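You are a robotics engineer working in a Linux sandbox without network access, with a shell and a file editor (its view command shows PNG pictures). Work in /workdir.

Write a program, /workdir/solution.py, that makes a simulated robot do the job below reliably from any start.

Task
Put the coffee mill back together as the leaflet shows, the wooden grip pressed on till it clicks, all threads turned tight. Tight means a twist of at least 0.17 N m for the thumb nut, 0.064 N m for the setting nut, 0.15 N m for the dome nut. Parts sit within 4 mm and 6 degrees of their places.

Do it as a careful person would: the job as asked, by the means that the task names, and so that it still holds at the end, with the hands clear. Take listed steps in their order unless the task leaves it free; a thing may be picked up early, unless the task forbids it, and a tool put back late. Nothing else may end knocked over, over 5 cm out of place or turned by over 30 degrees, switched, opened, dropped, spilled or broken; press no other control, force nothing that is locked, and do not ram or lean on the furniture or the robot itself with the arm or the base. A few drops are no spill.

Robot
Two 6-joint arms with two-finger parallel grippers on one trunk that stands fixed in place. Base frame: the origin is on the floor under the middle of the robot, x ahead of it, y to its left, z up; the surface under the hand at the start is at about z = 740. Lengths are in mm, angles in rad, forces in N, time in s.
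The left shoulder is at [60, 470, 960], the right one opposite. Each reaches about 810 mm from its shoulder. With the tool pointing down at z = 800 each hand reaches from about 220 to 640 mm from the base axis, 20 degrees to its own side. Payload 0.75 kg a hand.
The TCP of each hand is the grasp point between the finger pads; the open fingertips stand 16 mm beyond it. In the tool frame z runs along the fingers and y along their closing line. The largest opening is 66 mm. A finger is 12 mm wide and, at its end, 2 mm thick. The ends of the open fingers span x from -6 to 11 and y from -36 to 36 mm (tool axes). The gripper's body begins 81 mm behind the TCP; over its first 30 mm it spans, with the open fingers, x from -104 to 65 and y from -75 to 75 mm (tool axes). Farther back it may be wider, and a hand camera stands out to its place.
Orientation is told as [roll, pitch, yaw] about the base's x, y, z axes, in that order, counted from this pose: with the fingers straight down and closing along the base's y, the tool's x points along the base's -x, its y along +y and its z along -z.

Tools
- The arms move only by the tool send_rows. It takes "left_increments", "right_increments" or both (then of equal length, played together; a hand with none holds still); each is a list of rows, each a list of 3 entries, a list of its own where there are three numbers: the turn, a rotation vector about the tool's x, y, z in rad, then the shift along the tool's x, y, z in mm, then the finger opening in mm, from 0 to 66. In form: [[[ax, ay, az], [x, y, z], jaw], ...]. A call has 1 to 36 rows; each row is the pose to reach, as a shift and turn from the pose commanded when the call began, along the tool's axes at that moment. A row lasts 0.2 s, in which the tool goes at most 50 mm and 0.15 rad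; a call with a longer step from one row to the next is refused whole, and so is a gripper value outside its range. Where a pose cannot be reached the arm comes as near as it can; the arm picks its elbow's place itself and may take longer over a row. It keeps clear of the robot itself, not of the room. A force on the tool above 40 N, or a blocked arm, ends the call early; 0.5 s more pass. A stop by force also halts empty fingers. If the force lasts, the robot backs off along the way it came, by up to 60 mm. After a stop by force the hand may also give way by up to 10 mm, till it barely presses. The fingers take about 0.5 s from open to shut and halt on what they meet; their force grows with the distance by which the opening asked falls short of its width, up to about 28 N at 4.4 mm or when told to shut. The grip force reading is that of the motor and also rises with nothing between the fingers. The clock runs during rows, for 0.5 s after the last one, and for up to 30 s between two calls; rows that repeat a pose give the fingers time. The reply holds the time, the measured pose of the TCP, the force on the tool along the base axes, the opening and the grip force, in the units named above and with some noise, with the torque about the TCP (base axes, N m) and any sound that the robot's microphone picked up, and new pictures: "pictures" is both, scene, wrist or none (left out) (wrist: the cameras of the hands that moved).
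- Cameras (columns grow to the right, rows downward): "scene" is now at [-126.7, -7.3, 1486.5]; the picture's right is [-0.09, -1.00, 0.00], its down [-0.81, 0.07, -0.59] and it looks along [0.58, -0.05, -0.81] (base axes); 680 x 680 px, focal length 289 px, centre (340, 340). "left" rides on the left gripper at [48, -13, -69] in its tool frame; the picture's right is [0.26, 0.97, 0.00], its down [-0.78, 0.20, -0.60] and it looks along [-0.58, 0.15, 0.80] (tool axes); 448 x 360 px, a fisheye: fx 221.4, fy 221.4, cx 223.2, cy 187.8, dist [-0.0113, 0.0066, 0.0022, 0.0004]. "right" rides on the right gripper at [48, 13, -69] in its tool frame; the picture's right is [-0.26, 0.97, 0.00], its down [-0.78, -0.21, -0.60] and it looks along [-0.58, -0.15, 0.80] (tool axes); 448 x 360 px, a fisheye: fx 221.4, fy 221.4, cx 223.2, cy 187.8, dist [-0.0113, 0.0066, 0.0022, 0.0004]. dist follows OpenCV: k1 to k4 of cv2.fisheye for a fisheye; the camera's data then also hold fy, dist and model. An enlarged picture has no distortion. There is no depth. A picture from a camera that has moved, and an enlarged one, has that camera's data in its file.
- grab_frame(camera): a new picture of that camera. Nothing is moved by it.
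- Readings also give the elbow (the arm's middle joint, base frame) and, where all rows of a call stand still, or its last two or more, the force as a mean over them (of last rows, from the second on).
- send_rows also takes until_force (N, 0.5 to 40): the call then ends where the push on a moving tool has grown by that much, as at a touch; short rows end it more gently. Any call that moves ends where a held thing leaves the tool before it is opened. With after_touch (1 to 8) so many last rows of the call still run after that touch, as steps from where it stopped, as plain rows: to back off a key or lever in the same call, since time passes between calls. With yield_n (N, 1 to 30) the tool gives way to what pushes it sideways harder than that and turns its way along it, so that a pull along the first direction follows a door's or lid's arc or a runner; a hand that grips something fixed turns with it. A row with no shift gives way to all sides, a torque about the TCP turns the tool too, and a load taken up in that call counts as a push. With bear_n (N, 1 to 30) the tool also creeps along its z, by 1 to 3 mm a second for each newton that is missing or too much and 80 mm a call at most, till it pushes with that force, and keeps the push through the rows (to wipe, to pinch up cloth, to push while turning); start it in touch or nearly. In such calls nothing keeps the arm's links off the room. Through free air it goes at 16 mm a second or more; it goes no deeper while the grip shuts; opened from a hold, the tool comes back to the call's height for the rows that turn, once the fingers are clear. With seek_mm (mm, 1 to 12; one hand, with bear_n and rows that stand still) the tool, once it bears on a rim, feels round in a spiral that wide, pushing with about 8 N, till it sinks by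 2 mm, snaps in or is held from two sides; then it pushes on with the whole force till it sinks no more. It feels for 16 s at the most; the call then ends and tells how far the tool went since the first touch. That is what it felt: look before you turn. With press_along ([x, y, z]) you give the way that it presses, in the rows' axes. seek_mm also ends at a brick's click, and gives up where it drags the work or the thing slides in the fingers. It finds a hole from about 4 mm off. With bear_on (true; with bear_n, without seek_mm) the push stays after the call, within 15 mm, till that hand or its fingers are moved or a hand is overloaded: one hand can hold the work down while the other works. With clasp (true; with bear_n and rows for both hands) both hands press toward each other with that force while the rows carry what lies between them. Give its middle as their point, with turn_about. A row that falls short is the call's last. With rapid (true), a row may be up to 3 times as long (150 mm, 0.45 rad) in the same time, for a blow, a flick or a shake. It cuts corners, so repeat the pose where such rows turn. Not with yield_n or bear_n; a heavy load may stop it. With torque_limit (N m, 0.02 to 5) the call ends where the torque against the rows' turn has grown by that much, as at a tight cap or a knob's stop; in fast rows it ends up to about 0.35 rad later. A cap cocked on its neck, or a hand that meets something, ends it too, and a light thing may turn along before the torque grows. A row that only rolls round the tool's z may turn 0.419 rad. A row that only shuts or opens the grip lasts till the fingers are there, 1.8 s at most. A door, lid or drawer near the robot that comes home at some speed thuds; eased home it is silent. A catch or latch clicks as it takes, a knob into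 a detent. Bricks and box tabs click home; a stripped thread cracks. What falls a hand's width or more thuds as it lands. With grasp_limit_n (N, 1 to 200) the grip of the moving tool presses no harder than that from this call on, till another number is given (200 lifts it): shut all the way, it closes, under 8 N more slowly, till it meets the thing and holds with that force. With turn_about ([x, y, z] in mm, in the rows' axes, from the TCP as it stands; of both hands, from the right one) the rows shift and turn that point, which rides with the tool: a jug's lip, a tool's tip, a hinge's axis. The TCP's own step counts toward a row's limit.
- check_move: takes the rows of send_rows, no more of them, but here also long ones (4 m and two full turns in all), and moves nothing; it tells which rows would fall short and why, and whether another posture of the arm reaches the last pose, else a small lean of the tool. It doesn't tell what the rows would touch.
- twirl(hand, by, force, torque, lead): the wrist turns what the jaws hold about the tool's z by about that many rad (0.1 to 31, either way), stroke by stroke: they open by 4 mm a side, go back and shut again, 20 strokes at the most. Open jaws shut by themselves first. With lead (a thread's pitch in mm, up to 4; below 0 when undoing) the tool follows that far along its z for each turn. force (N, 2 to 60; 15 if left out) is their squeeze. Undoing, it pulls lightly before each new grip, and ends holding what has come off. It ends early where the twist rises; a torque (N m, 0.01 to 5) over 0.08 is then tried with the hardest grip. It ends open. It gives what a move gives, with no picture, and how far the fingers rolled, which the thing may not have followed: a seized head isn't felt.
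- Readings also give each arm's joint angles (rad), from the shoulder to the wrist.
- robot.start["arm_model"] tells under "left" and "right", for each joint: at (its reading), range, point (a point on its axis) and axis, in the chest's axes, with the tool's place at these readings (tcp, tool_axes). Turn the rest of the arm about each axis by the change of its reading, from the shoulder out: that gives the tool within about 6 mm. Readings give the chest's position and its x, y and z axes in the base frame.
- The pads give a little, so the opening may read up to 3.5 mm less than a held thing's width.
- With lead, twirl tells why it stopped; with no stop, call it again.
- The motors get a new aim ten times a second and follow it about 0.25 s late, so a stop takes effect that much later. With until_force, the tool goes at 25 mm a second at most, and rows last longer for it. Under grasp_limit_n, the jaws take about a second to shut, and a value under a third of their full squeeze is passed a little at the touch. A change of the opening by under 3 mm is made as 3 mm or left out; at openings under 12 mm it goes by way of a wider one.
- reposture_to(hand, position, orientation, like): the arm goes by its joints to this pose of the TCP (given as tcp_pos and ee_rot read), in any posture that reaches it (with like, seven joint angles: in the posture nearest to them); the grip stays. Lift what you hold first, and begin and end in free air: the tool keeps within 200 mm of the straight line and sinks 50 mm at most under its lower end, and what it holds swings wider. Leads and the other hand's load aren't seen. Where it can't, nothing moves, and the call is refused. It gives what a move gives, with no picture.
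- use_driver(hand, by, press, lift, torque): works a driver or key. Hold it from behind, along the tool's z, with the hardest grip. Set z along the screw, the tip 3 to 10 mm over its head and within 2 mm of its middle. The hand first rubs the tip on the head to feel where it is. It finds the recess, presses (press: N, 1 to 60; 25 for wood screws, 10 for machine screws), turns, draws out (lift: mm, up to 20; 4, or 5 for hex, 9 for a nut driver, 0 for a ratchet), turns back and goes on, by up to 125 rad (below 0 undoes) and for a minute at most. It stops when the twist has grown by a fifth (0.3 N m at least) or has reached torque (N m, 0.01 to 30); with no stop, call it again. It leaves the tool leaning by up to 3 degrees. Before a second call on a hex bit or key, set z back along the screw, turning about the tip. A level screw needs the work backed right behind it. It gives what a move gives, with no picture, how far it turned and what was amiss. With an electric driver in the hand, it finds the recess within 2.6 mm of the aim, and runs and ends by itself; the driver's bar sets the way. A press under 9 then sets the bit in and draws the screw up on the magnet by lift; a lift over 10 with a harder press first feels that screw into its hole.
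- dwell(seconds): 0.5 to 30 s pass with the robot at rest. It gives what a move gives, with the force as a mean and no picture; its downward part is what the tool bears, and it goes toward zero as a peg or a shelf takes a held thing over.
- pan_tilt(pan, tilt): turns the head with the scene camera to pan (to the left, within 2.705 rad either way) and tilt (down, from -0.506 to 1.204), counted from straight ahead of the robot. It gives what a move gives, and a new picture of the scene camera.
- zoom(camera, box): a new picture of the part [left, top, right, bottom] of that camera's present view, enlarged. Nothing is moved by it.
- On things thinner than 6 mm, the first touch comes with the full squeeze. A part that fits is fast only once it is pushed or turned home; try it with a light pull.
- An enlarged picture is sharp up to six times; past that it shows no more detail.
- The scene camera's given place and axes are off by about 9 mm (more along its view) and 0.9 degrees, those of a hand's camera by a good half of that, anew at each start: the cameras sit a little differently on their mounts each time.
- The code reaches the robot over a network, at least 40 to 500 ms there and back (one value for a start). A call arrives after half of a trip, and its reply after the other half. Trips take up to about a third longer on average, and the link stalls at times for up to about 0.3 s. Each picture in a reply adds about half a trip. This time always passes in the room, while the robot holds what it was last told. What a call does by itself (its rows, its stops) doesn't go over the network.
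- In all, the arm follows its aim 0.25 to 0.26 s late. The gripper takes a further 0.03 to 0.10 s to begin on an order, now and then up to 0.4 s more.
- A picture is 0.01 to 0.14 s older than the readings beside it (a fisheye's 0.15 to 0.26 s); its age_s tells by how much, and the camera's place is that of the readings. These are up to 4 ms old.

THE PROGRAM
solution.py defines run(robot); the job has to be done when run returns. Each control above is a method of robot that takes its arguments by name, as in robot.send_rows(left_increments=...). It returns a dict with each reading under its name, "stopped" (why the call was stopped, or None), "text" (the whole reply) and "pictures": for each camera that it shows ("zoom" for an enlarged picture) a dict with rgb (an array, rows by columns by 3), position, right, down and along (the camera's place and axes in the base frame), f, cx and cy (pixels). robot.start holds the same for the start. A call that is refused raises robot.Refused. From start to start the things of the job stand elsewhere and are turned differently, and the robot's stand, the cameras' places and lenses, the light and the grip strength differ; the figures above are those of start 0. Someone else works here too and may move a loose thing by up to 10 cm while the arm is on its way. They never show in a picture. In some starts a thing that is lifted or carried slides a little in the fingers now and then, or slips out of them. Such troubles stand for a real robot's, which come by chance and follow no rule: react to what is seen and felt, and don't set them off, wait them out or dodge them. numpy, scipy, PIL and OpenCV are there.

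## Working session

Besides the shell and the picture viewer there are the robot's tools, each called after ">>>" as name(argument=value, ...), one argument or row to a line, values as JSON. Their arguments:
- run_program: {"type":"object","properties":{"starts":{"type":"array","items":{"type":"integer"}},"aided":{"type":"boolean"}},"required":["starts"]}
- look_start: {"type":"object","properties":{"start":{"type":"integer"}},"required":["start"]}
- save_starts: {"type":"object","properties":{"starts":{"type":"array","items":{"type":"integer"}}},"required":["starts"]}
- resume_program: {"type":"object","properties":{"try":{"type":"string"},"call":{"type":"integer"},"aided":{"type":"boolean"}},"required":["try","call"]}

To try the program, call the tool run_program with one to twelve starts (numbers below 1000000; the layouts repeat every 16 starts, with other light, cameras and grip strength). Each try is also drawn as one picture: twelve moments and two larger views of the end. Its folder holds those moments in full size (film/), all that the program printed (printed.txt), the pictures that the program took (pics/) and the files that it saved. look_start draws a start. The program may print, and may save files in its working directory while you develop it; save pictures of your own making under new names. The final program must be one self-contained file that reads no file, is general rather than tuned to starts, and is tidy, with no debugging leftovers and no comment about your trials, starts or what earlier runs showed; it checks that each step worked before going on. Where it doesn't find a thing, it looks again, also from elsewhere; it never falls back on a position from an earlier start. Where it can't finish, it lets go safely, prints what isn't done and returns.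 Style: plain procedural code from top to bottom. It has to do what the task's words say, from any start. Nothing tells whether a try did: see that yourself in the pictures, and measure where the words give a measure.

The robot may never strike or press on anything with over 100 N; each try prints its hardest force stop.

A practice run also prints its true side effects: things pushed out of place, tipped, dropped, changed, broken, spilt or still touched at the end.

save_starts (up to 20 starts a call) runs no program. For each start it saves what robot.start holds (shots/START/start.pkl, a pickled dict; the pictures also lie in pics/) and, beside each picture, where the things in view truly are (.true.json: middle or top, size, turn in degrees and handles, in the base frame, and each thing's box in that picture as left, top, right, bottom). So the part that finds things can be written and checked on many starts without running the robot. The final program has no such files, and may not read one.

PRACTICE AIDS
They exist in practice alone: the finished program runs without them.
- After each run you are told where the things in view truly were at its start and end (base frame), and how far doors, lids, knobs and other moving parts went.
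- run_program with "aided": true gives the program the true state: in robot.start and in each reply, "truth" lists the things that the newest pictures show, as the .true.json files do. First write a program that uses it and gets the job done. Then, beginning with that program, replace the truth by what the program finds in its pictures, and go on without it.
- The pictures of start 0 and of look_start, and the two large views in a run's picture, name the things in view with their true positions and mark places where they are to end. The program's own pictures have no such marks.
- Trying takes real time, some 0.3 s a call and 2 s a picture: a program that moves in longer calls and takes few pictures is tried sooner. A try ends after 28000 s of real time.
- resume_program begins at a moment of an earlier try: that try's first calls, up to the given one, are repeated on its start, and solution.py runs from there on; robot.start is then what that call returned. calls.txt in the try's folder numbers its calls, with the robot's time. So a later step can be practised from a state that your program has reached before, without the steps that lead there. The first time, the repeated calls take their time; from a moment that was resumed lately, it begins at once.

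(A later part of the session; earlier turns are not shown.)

```bash
cd /workdir; ls; wc src/*.py
```

```text
__pycache__
backup
dev
mk.py
mkx.sh
pics
runs
shots
solution.py
src
start0
   208   1265   8815 src/1_shapes.py
   208   1377  11687 src/2_vision.py
   210   1463  10858 src/3_find.py
   273   1415  11419 src/4_arm.py
   240   1873  12718 src/5_plan.py
   303   1909  15332 src/6_look.py
   160    941   7316 src/7_handle.py
   427   2242  18219 src/8_job.py
   166   1295  10528 src/9_dev.py
  2195  13780 106892 total
```

```bash
cd /workdir; cat src/8_job.py
```

```text
# ---------------------------------------------------------------- the leaflet's steps

BESIDE = [(0, 0), (.9, 0), (-.9, 0), (0, .9), (0, -.9), (1.1, 1.1), (-1.1, -1.1), (1.1, -1.1), (-1.1, 1.1)]
TRAY_IN_HAND = flat(-50, 0, 12)  # as far as the tray goes into the case with the fingers on it
TRAY_TILTS = (35, 43)
CRANK_YAW = 28  # at which the crank points at the right arm
FREE_TURNS = {'thumb': 5.3, 'setting': 5.4, 'dome': 4.4}  # of each nut, till it is just short of its seat


def tilts_for(name):
    return {'dome': (0, 0), 'tray': TRAY_TILTS}.get(name, ANY_TILT)


def clears_base(spot):
    """Whether the robot, which goes by its readings, lets the right gripper pass its base plate with the tray."""
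    return apply(forward('right', angles_for('right', spot @ aim([-75, 0, 45], 0, 43))), [0, 0, -92])[0] > 267


def bring_case():
    """Clears a place near the robot and stands the case there, with its front toward the right arm."""
    fixed = cKDTree(np.vstack([dots_of(name)[:, :2] for name in ('rest 2', 'bridge', 'crank')]))
    yaw = next((yaw for yaw in range(90, 100, 2) if clears_base(flat(262, 0, TABLE, yaw))), 100)
    spots = [flat(262, y, TABLE, yaw) for y in range(0, 50, 8)]
    WORK['spot'] = max(spots, key=lambda spot: min(40, fixed.query(dots_of('case', spot)[:, :2])[0].min()))
    WORK['reserved'] = [dots_of(name, WORK['spot'] @ SEATS[name]) for name in ('case', 'board')]
    for name in sorted(SEATS, key=lambda name: name == 'tray'):
        goal = WORK['spot'] @ (TRAY_IN_HAND if name == 'tray' else SEATS[name])
        for _ in range(4):
            if name not in ('case', 'bridge', 'crank') and in_the_way(name, THINGS[name]):
                put_aside(name, goal, tilts_for(name))
    WORK['reserved'] = []
    hand, end = grasp('case', WORK['spot'])
    start, others = THINGS['case'], cKDTree(obstacles('case'))
    shifts = [step for step in grid(range(-120, 1, 8), span(48, 8), [0])
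              if norm((start[:3, 3] + step - SHOULDERS[hand])[:2]) < 672]
    nearer = max(shifts, key=lambda step: min(15, others.query(dots_of('case')[::5] + step)[0].min()) - norm(step) / 20)
    move(hand, frame(nearer + [0, 0, 20]) @ tool(hand))  # at full stretch the arm is too weak to lift it
    for _ in range(2):
        learn_lag(hand)
        move(hand, raised(tool(hand), 25))
    learn_lag(hand)
    set_down(hand, end)


def entry_of(name, yaw):
    """The pose in which a part meets what it goes onto."""
    host, _, height, _ = ENTRIES[kind_of(name)]
    seat = raised(seat_of(name, yaw), height)
    if host == 'crank':
        return frame(apply(THINGS[host], [0, -80.2, 21]), aligned(seat, THINGS[host][:3, 2])[:3, :3])
    if host != 'case':
        seat[:2, 3] = apply(THINGS[host], [0, 0, DOTS[host][:, 2].max()])[:2]
    return aligned(seat)


def slip_down(hand, pose, depth, point):
    """Lets a threaded part sink along its rod; where it catches on a shoulder, lifts it a little and tries beside."""
    for x, y in BESIDE:
        beside = frame([x, y, 0]) @ pose
        if x or y:
            caught = tool(hand)[2, 3] - pose[2, 3]
            press(hand, 0)
            move(hand, raised(beside, caught + 9), 5)
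            move(hand, raised(beside, caught + 5), 5, settle=False)
        if glide(hand, beside, depth, point, 2) or tool(hand)[2, 3] < pose[2, 3] - depth + 1.5:
            return True
    return False


def take_aim(hand, name, yaw):
    """Brings the held part over the mill, looks at both, and gives the tool's pose in which they meet."""
    arm, (host, hover, height, _) = ARMS[hand], ENTRIES[kind_of(name)]
    entry = entry_of(name, yaw)
    pose, marks = raised(entry, hover - height) @ arm['grip'], [entry[:3, 3]]
    rods = [host] if 'bridge' in BUILT else []
    if name == 'bridge':
        marks, rods = [*marks, *marks, *apply(THINGS['case'], [(0, -50, 143), (0, 50, 143)])], ['case', 'spindle']
    travel(hand, pose if name == 'board' else vantage(hand, pose, np.array(marks)), 30)
    learn_lag(hand)
    if locate_load(hand) > (5 if name == 'dome' else 9):
        raise Mishap(f'the {name} has tipped in the fingers')
    if name != 'board':
        locate_mill(hand_view(hand, entry[:3, 3] - [0, 0, 15], 50), rods)
    return entry_of(name, yaw) @ arm['grip']


def lower_on(hand, name, yaw):
    """Lowers the held part onto the mill as far as it goes freely."""
    host, hover, height, last = ENTRIES[kind_of(name)]
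    for x, y in BESIDE[:1] + BESIDE:
        pose = frame([x, y, 0]) @ take_aim(hand, name, yaw)
        point = inv(ARMS[hand]['grip'])[:3, 3]
        move_exactly(hand, raised(pose, hover - height - 4))
        move(hand, raised(pose, 11), 6, settle=False)
        if glide(hand, pose, min(4, height - last), point, force=3):
            if name == 'bridge':  # on the spindle now, it has yet to meet the studs
                slip_down(hand, pose, 25, point)
                pose[:2, 3] += seat_of(name)[:2, 3] - apply(pose, point)[:2]
            if slip_down(hand, pose, height - last, point):
                return
        press(hand, 0)
        move(hand, raised(pose, hover - height))
    raise Mishap(f'the {name} does not go onto the {host}')


def put_on(name):
    """Fetches a part and lowers it onto the mill. Gives the hand, which still holds it."""
    hand, end = grasp(name, raised(seat_of(name), ENTRIES[kind_of(name)][3]), tilts_for(name))
    move(hand, raised(tool(hand), 40), 10)
    if name == 'dome':  # with the wrist wound back for a first stroke
        end = end @ flat(yaw=np.degrees(angles_for(hand, end @ ARMS[hand]['grip'])[5] + 2.3))
    lower_on(hand, name, yaw_of(end))
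    return hand


def check_seated(hand, name, lowest, highest):
    """Looks, from several sides if need be, whether a part that was let go sits within these heights over its seat."""
    BUILT.append(name)
    place, yaw = tool(hand), yaw_of(THINGS[name])
    shifts = grid(span(2.5, .5), span(2.5, .5), np.arange(lowest, highest + .1, .5))
    for aside in ([0, 0, 0], [-20, 0, -20], [0, 30, -20], [0, -30, -20]):
        if any(aside):
            ARMS[hand]['jaw'] = 66
            travel(hand, place @ frame(aside))
        THINGS[name] = seat_of(name, yaw)
        seen = locate_mill(hand_view(hand, dots_of(name).mean(0), 65), [name], shifts)[name]
        if seen['score'] > .5 and lowest - 2 < (inv(seat_of(name)) @ seen['pose'])[2, 3] < highest + 2:
            return
    BUILT.remove(name)
    WORK['strays'].append(name)
    raise Mishap(f'the {name} does not sit in its place')


def add(name):
    hand = put_on(name)
    let_go(hand, max(50, ENTRIES[name][2] + 20))
    check_seated(hand, name, 0, 7 * (name == 'grip'))


def add_board():
    """The held board hides the studs, so the hand looks at them beforehand, from where it will be."""
    hand, grip, _, end = way_for('board', seat_of('board'), ANY_TILT)
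    park(other(hand))
    ARMS[hand]['jaw'] = 66
    travel(hand, raised(end, ENTRIES['board'][1]) @ grip @ frame([0, 0, -20]))
    locate_mill(hand_view(hand))
    locate_mill(hand_view(hand, THINGS['case'][:3, 3] + [0, 0, 115], 70))
    add('board')


def start_tray(hand):
    """Brings the tray's far end into its slot. A tray that misses the slot shows by pushing the case along."""
    for y, z in 2 * np.array(BESIDE[:1] + BESIDE[:5]):
        travel(hand, THINGS['case'] @ flat(-145, 0, 30) @ ARMS[hand]['grip'], 30)
        learn_lag(hand)
        locate_load(hand)
        locate_mill(hand_view(hand))
        slot = aligned(THINGS['case']) @ flat(0, y, TRAY_IN_HAND[2, 3] + z)
        for x in (-135, -124, -106):
            move_exactly(hand, slot @ flat(x) @ ARMS[hand]['grip'], 5)
        if succeeds(locate_mill, hand_view(hand)) and (inv(slot) @ THINGS['case'])[0, 3] < 6:
            return slot
        move(hand, slot @ flat(-145) @ ARMS[hand]['grip'])
    raise Mishap('the tray does not go into its slot')


def add_tray():
    hand, _ = grasp('tray', THINGS['case'] @ TRAY_IN_HAND, TRAY_TILTS)
    move(hand, raised(tool(hand), 40), 10)
    slot = start_tray(hand)
    for x in (-80, TRAY_IN_HAND[0, 3]):
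        move_exactly(hand, slot @ flat(x) @ ARMS[hand]['grip'], 5)
    let_go(hand, 0)
    BUILT.append('tray')
    THINGS['tray'] = seat_of('tray') @ flat(-37.5)
    move(hand, frame(-45 * THINGS['case'][:3, 0]) @ tool(hand))


def shut_tray():
    """Pushes the tray home by its knob, swaying it so that its front plate finds the slot."""
    hand, knob = 'right', aim([-58.5, 0, 18.5], 0, 43) @ frame([-3, 0, -9])
    for _ in range(5):
        travel(hand, THINGS['case'] @ aim([-112, 0, 85], 0, 15))
        short = -(inv(seat_of('tray')) @ THINGS['tray'])[0, 3]
        shifts = grid(np.arange(short - 58, short + 4, .7), span(5, 1), [0]) @ THINGS['case'][:3, :3].T
        seen = locate_mill(hand_view(hand, apply(THINGS['case'], [-70, 0, 35]), 65), ['tray'], shifts)['tray']
        start, short = THINGS['tray'] @ knob, -(inv(seat_of('tray')) @ THINGS['tray'])[0, 3]
        if seen['score'] < .5:
            continue
        if short < 1.8:
            return
        ARMS[hand]['jaw'] = 32
        move(hand, frame(THINGS['case'][:3, :3] @ [-25, 0, 15]) @ start, 12)
        move_exactly(hand, start, 6)
        set_jaw(hand, 0)
        home = seat_of('tray') @ knob
        ways = [[-min(short, 9), 0, 0]] + [[x, 2.5 * (-1) ** i, 0] for i, x in enumerate(np.linspace(-6, 2, 7))]
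        for way in ways + [[3, 0, 0]]:
            move(hand, frame(THINGS['case'][:3, :3] @ way) @ home, 4, settle=False)
        press(hand, 0)
        set_jaw(hand, 60)
        THINGS['tray'] = seat_of('tray')
        move(hand, frame(THINGS['case'][:3, :3] @ [-35, 0, 15]) @ home)
    raise Mishap('the tray does not shut')


def nut_grip(hand, name):
    """The tool's pose upright over a nut, with the fingers on two flats and the wrist wound back as far as it goes."""
    flats = FLATS[kind_of(name)]
    poses = [aim(apply(THINGS[name], [0, 0, 7]) + [0, 0, 11.5], yaw)
             for yaw in all_round(flats, yaw_of(THINGS[name]) + 180 / flats - 90)]
    return min(poses, key=lambda pose: abs(angles_for(hand, pose)[5] + 2.3))


def locate_nut(hand, name):
    locate_mill(hand_view(hand, THINGS[name][:3, 3], 45), [name], grid(span(2.5, .5), span(2.5, .5), span(4, .5)))
    return (inv(THINGS['bridge']) @ THINGS[name] + SEATS['bridge'] - SEATS[name])[2, 3]


def reach_nut(hand, name):
    """Sets the open fingers round a nut on the mill."""
    park(other(hand))
    ARMS[hand]['jaw'] = GRIPS[kind_of(name)][0][1] + 9
    travel(hand, raised(nut_grip(hand, name), 40))
    locate_nut(hand, name)
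    move_exactly(hand, raised(nut_grip(hand, name), 22))
    glide(hand, nut_grip(hand, name), -1, [0, 0, 10], 2)


def centre_camera(hand, name):
    """Looks at a nut from two opposite sides, to find just where the wrist's axis lies in the picture."""
    places = []
    for angle in (np.pi, -np.pi):
        roll(hand, angle)
        locate_nut(hand, name)
        places.append(apply(THINGS[name], [0, 0, 8]))
    ARMS[hand]['mount'] = frame((places[0] - places[1]) @ tool(hand)[:3, :3] * [.5, .5, 0]) @ ARMS[hand]['mount']


def grip_nut(hand, name):
    """Grips the nut between the fingers anew, for the next stroke. Gives its height above its seat."""
    width = GRIPS[kind_of(name)][0][1]
    press(hand, 0)
    set_jaw(hand, width + 9)
    roll(hand, angles_for(hand, nut_grip(hand, name))[5] - joints(hand)[5])
    height = locate_nut(hand, name)
    pose = nut_grip(hand, name)
    if (np.abs(change_to(pose, tool(hand))[:5]) > [4, 4, 2, .035, .035]).any():
        move_exactly(hand, raised(pose, 7))
        glide(hand, pose, -.7, [0, 0, 10])
    roll(hand, angles_for(hand, pose)[5] - joints(hand)[5])
    trim(hand, pose)
    if abs(set_jaw(hand, 0) - width + 1) > 3:
        raise Mishap(f'the fingers did not close on the {name} nut as they should')
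    return height


def turn_nut(hand, name, angle, rate=.4, **options):
    before = joints(hand)[5]
    stopped = roll(hand, min(angle, HIGHEST[5] - before), rate, **options)
    THINGS[name] = THINGS[name] @ flat(yaw=np.degrees(before - joints(hand)[5]))
    WORK['turned'][name] += joints(hand)[5] - before
    return stopped


def leave_nut(hand, name):
    press(hand, 0)
    set_jaw(hand, GRIPS[kind_of(name)][0][1] + 9)
    move(hand, raised(tool(hand), 45), 10)


def run_down(name, force):
    """Turns a nut down its thread till it nears its seat. The push keeps what it goes onto from turning along."""
    hand = 'left'
    reach_nut(hand, name)
    centre_camera(hand, name)
    for _ in range(16):
        height = grip_nut(hand, name)
        press(hand, force)
        stopped = turn_nut(hand, name, 5.2, torque_limit=.06)
        if height < 3.2 and (stopped or WORK['turned'][name] > 2 * np.pi * FREE_TURNS[kind_of(name)]):
            return leave_nut(hand, name)
    raise Mishap(f'the {name} nut does not run down its thread')


def tighten(name, torque, force):
    """Turns a nut on till it has twice stopped the wrist with the torque, pushing harder with each new grip."""
    hand = 'left'
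    reach_nut(hand, name)
    for more in range(8):
        grip_nut(hand, name)
        for angle, rate, limit in ((5.2, .2, .05), (1.4, .04, torque), (1.4, .04, torque)):
            press(hand, force + more)
            if not turn_nut(hand, name, angle, rate, torque_limit=limit):
                break
        else:
            return leave_nut(hand, name)
    raise Mishap(f'the {name} nut does not come tight')


def add_nut(name):
    hand = put_on(name)
    if name == 'dome':  # it stands on the very tip of the spindle till its thread has caught
        press(hand, 4)
        roll(hand, HIGHEST[5] - joints(hand)[5], .25)
    let_go(hand, 60)
    WORK['turned'][name] = 0
    check_seated(hand, name, 4, 8)


def reach_crank(grip):
    """Brings the right hand level to the crank's end, to a pose given in the crank's frame."""
    park('left')
    ARMS['right']['jaw'] = 66
    travel('right', aligned(THINGS['crank']) @ flat(0, -55) @ grip)
    crank = aligned(locate_crank('right'))
    move_exactly('right', crank @ flat(0, -38) @ grip)
    ARMS['right']['barring'] = True
    move_exactly('right', crank @ grip)
    trim('right', crank @ grip)


def leave_crank():
    ARMS['right']['barring'] = False
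    set_jaw('right', 66)
    move('right', tool('right') @ frame([0, 0, -55]))


def bring_crank_round():
    """Turns the spindle on by the dome nut till the crank points at the right arm."""
    for _ in range(6):
        survey()
        angle = np.radians((yaw_of(THINGS['crank']) - CRANK_YAW + 14) % 360 - 14)
        if angle < .25:
            return
        reach_nut('left', 'dome')
        for share in [1] if angle < 4.4 else [.5, .5]:
            grip_nut('left', 'dome')
            press('left', 4)
            turn_nut('left', 'dome', share * (angle - .05))
        leave_nut('left', 'dome')
    raise Mishap('the crank does not turn with the dome nut')


def tighten_dome():
    """The right hand's fingers stand on both sides of the crank meanwhile, so that the spindle can't turn."""
    bring_crank_round()
    reach_crank(aim([0, -70, 7], 90, 80))
    set_jaw('right', 20)
    tighten('dome', .18, 6)
    leave_crank()


def add_grip():
    bring_crank_round()
    add('grip')


def click_grip_home():
    """Squeezes grip and crank together, since a push from above would lever the spindle over."""
    reach_crank(aim([0, -80.2, 22], 90, 90) @ flat(yaw=90) @ frame([-2.5, 0, -6]))
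    home = 42 < set_jaw('right', 0) < 44.5 or 'snap' in ROBOT['now']['text']
    leave_crank()
    if not home:
        raise Mishap('the grip did not click')


def get_ready():
    for hand in ARMS:
        anchor(hand)
    calibrate(find_all())


STEPS = [('finding the parts', get_ready), ('case', bring_case), ('top board', add_board), ('tray', add_tray),
         ('shutting the tray', shut_tray), ('burr ring', add, 'ring'), ('spindle', add, 'spindle'),
         ('hopper', add, 'hopper'), ('bridge', add, 'bridge'), ('first thumb nut', add_nut, 'thumb'),
         ('running it down', run_down, 'thumb', 8), ('second thumb nut', add_nut, 'thumb 2'),
         ('running it down', run_down, 'thumb 2', 8), ('tightening the second thumb nut', tighten, 'thumb 2', .2, 10),
         ('tightening the first thumb nut', tighten, 'thumb', .2, 10), ('spacer', add, 'spacer'),
         ('setting nut', add_nut, 'setting'), ('running it down', run_down, 'setting', 10),
         ('tightening the setting nut', tighten, 'setting', .066, 15), ('crank', add, 'crank'),
         ('collar', add, 'collar'), ('dome nut', add_nut, 'dome'), ('running it down', run_down, 'dome', 7),
         ('tightening the dome nut', tighten_dome), ('wooden grip', add_grip), ('pressing the grip on', click_grip_home),
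         ('clearing the hands', park, *ARMS)]


def recover():
    """After a mishap, empties and parks both hands and finds the mill and the parts that went astray."""
    for hand, arm in ARMS.items():
        if lost_load(hand):
            THINGS[arm['held']] = flat(*tool(hand)[:2, 3], TABLE)
            WORK['strays'].append(arm['held'])
            arm['held'] = None
        if arm['barring']:
            leave_crank()
        press(hand, 0)
        if arm['held']:
            set_down(hand, arm['origin'])
        set_jaw(hand, max(arm['jaw'], reading(hand, 'width') + 9, 30))
    park(*ARMS)
    for hand in ARMS:
        anchor(hand)
    if 'board' in BUILT and not succeeds(survey):
        survey(120)
    while WORK['strays']:
        find_again(WORK['strays'][-1])
        WORK['strays'].pop()


def attempt(step, arguments):
    """Tries a step a few times, and tells whether it was done. Either way the hands end empty."""
    for _ in range(6):
        if succeeds(step, *arguments):
            return True
        if not any(succeeds(recover) for _ in range(3)):
            break
    return False


def run(robot):
    ROBOT.update(link=robot, now=robot.start)
    for number, (_, step, *arguments) in enumerate(STEPS):
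        if not attempt(step, arguments):
            print('Not done: ' + ', '.join(title for title, *_ in STEPS[number:]) + '.')
            return
    print('The mill is together.')
```

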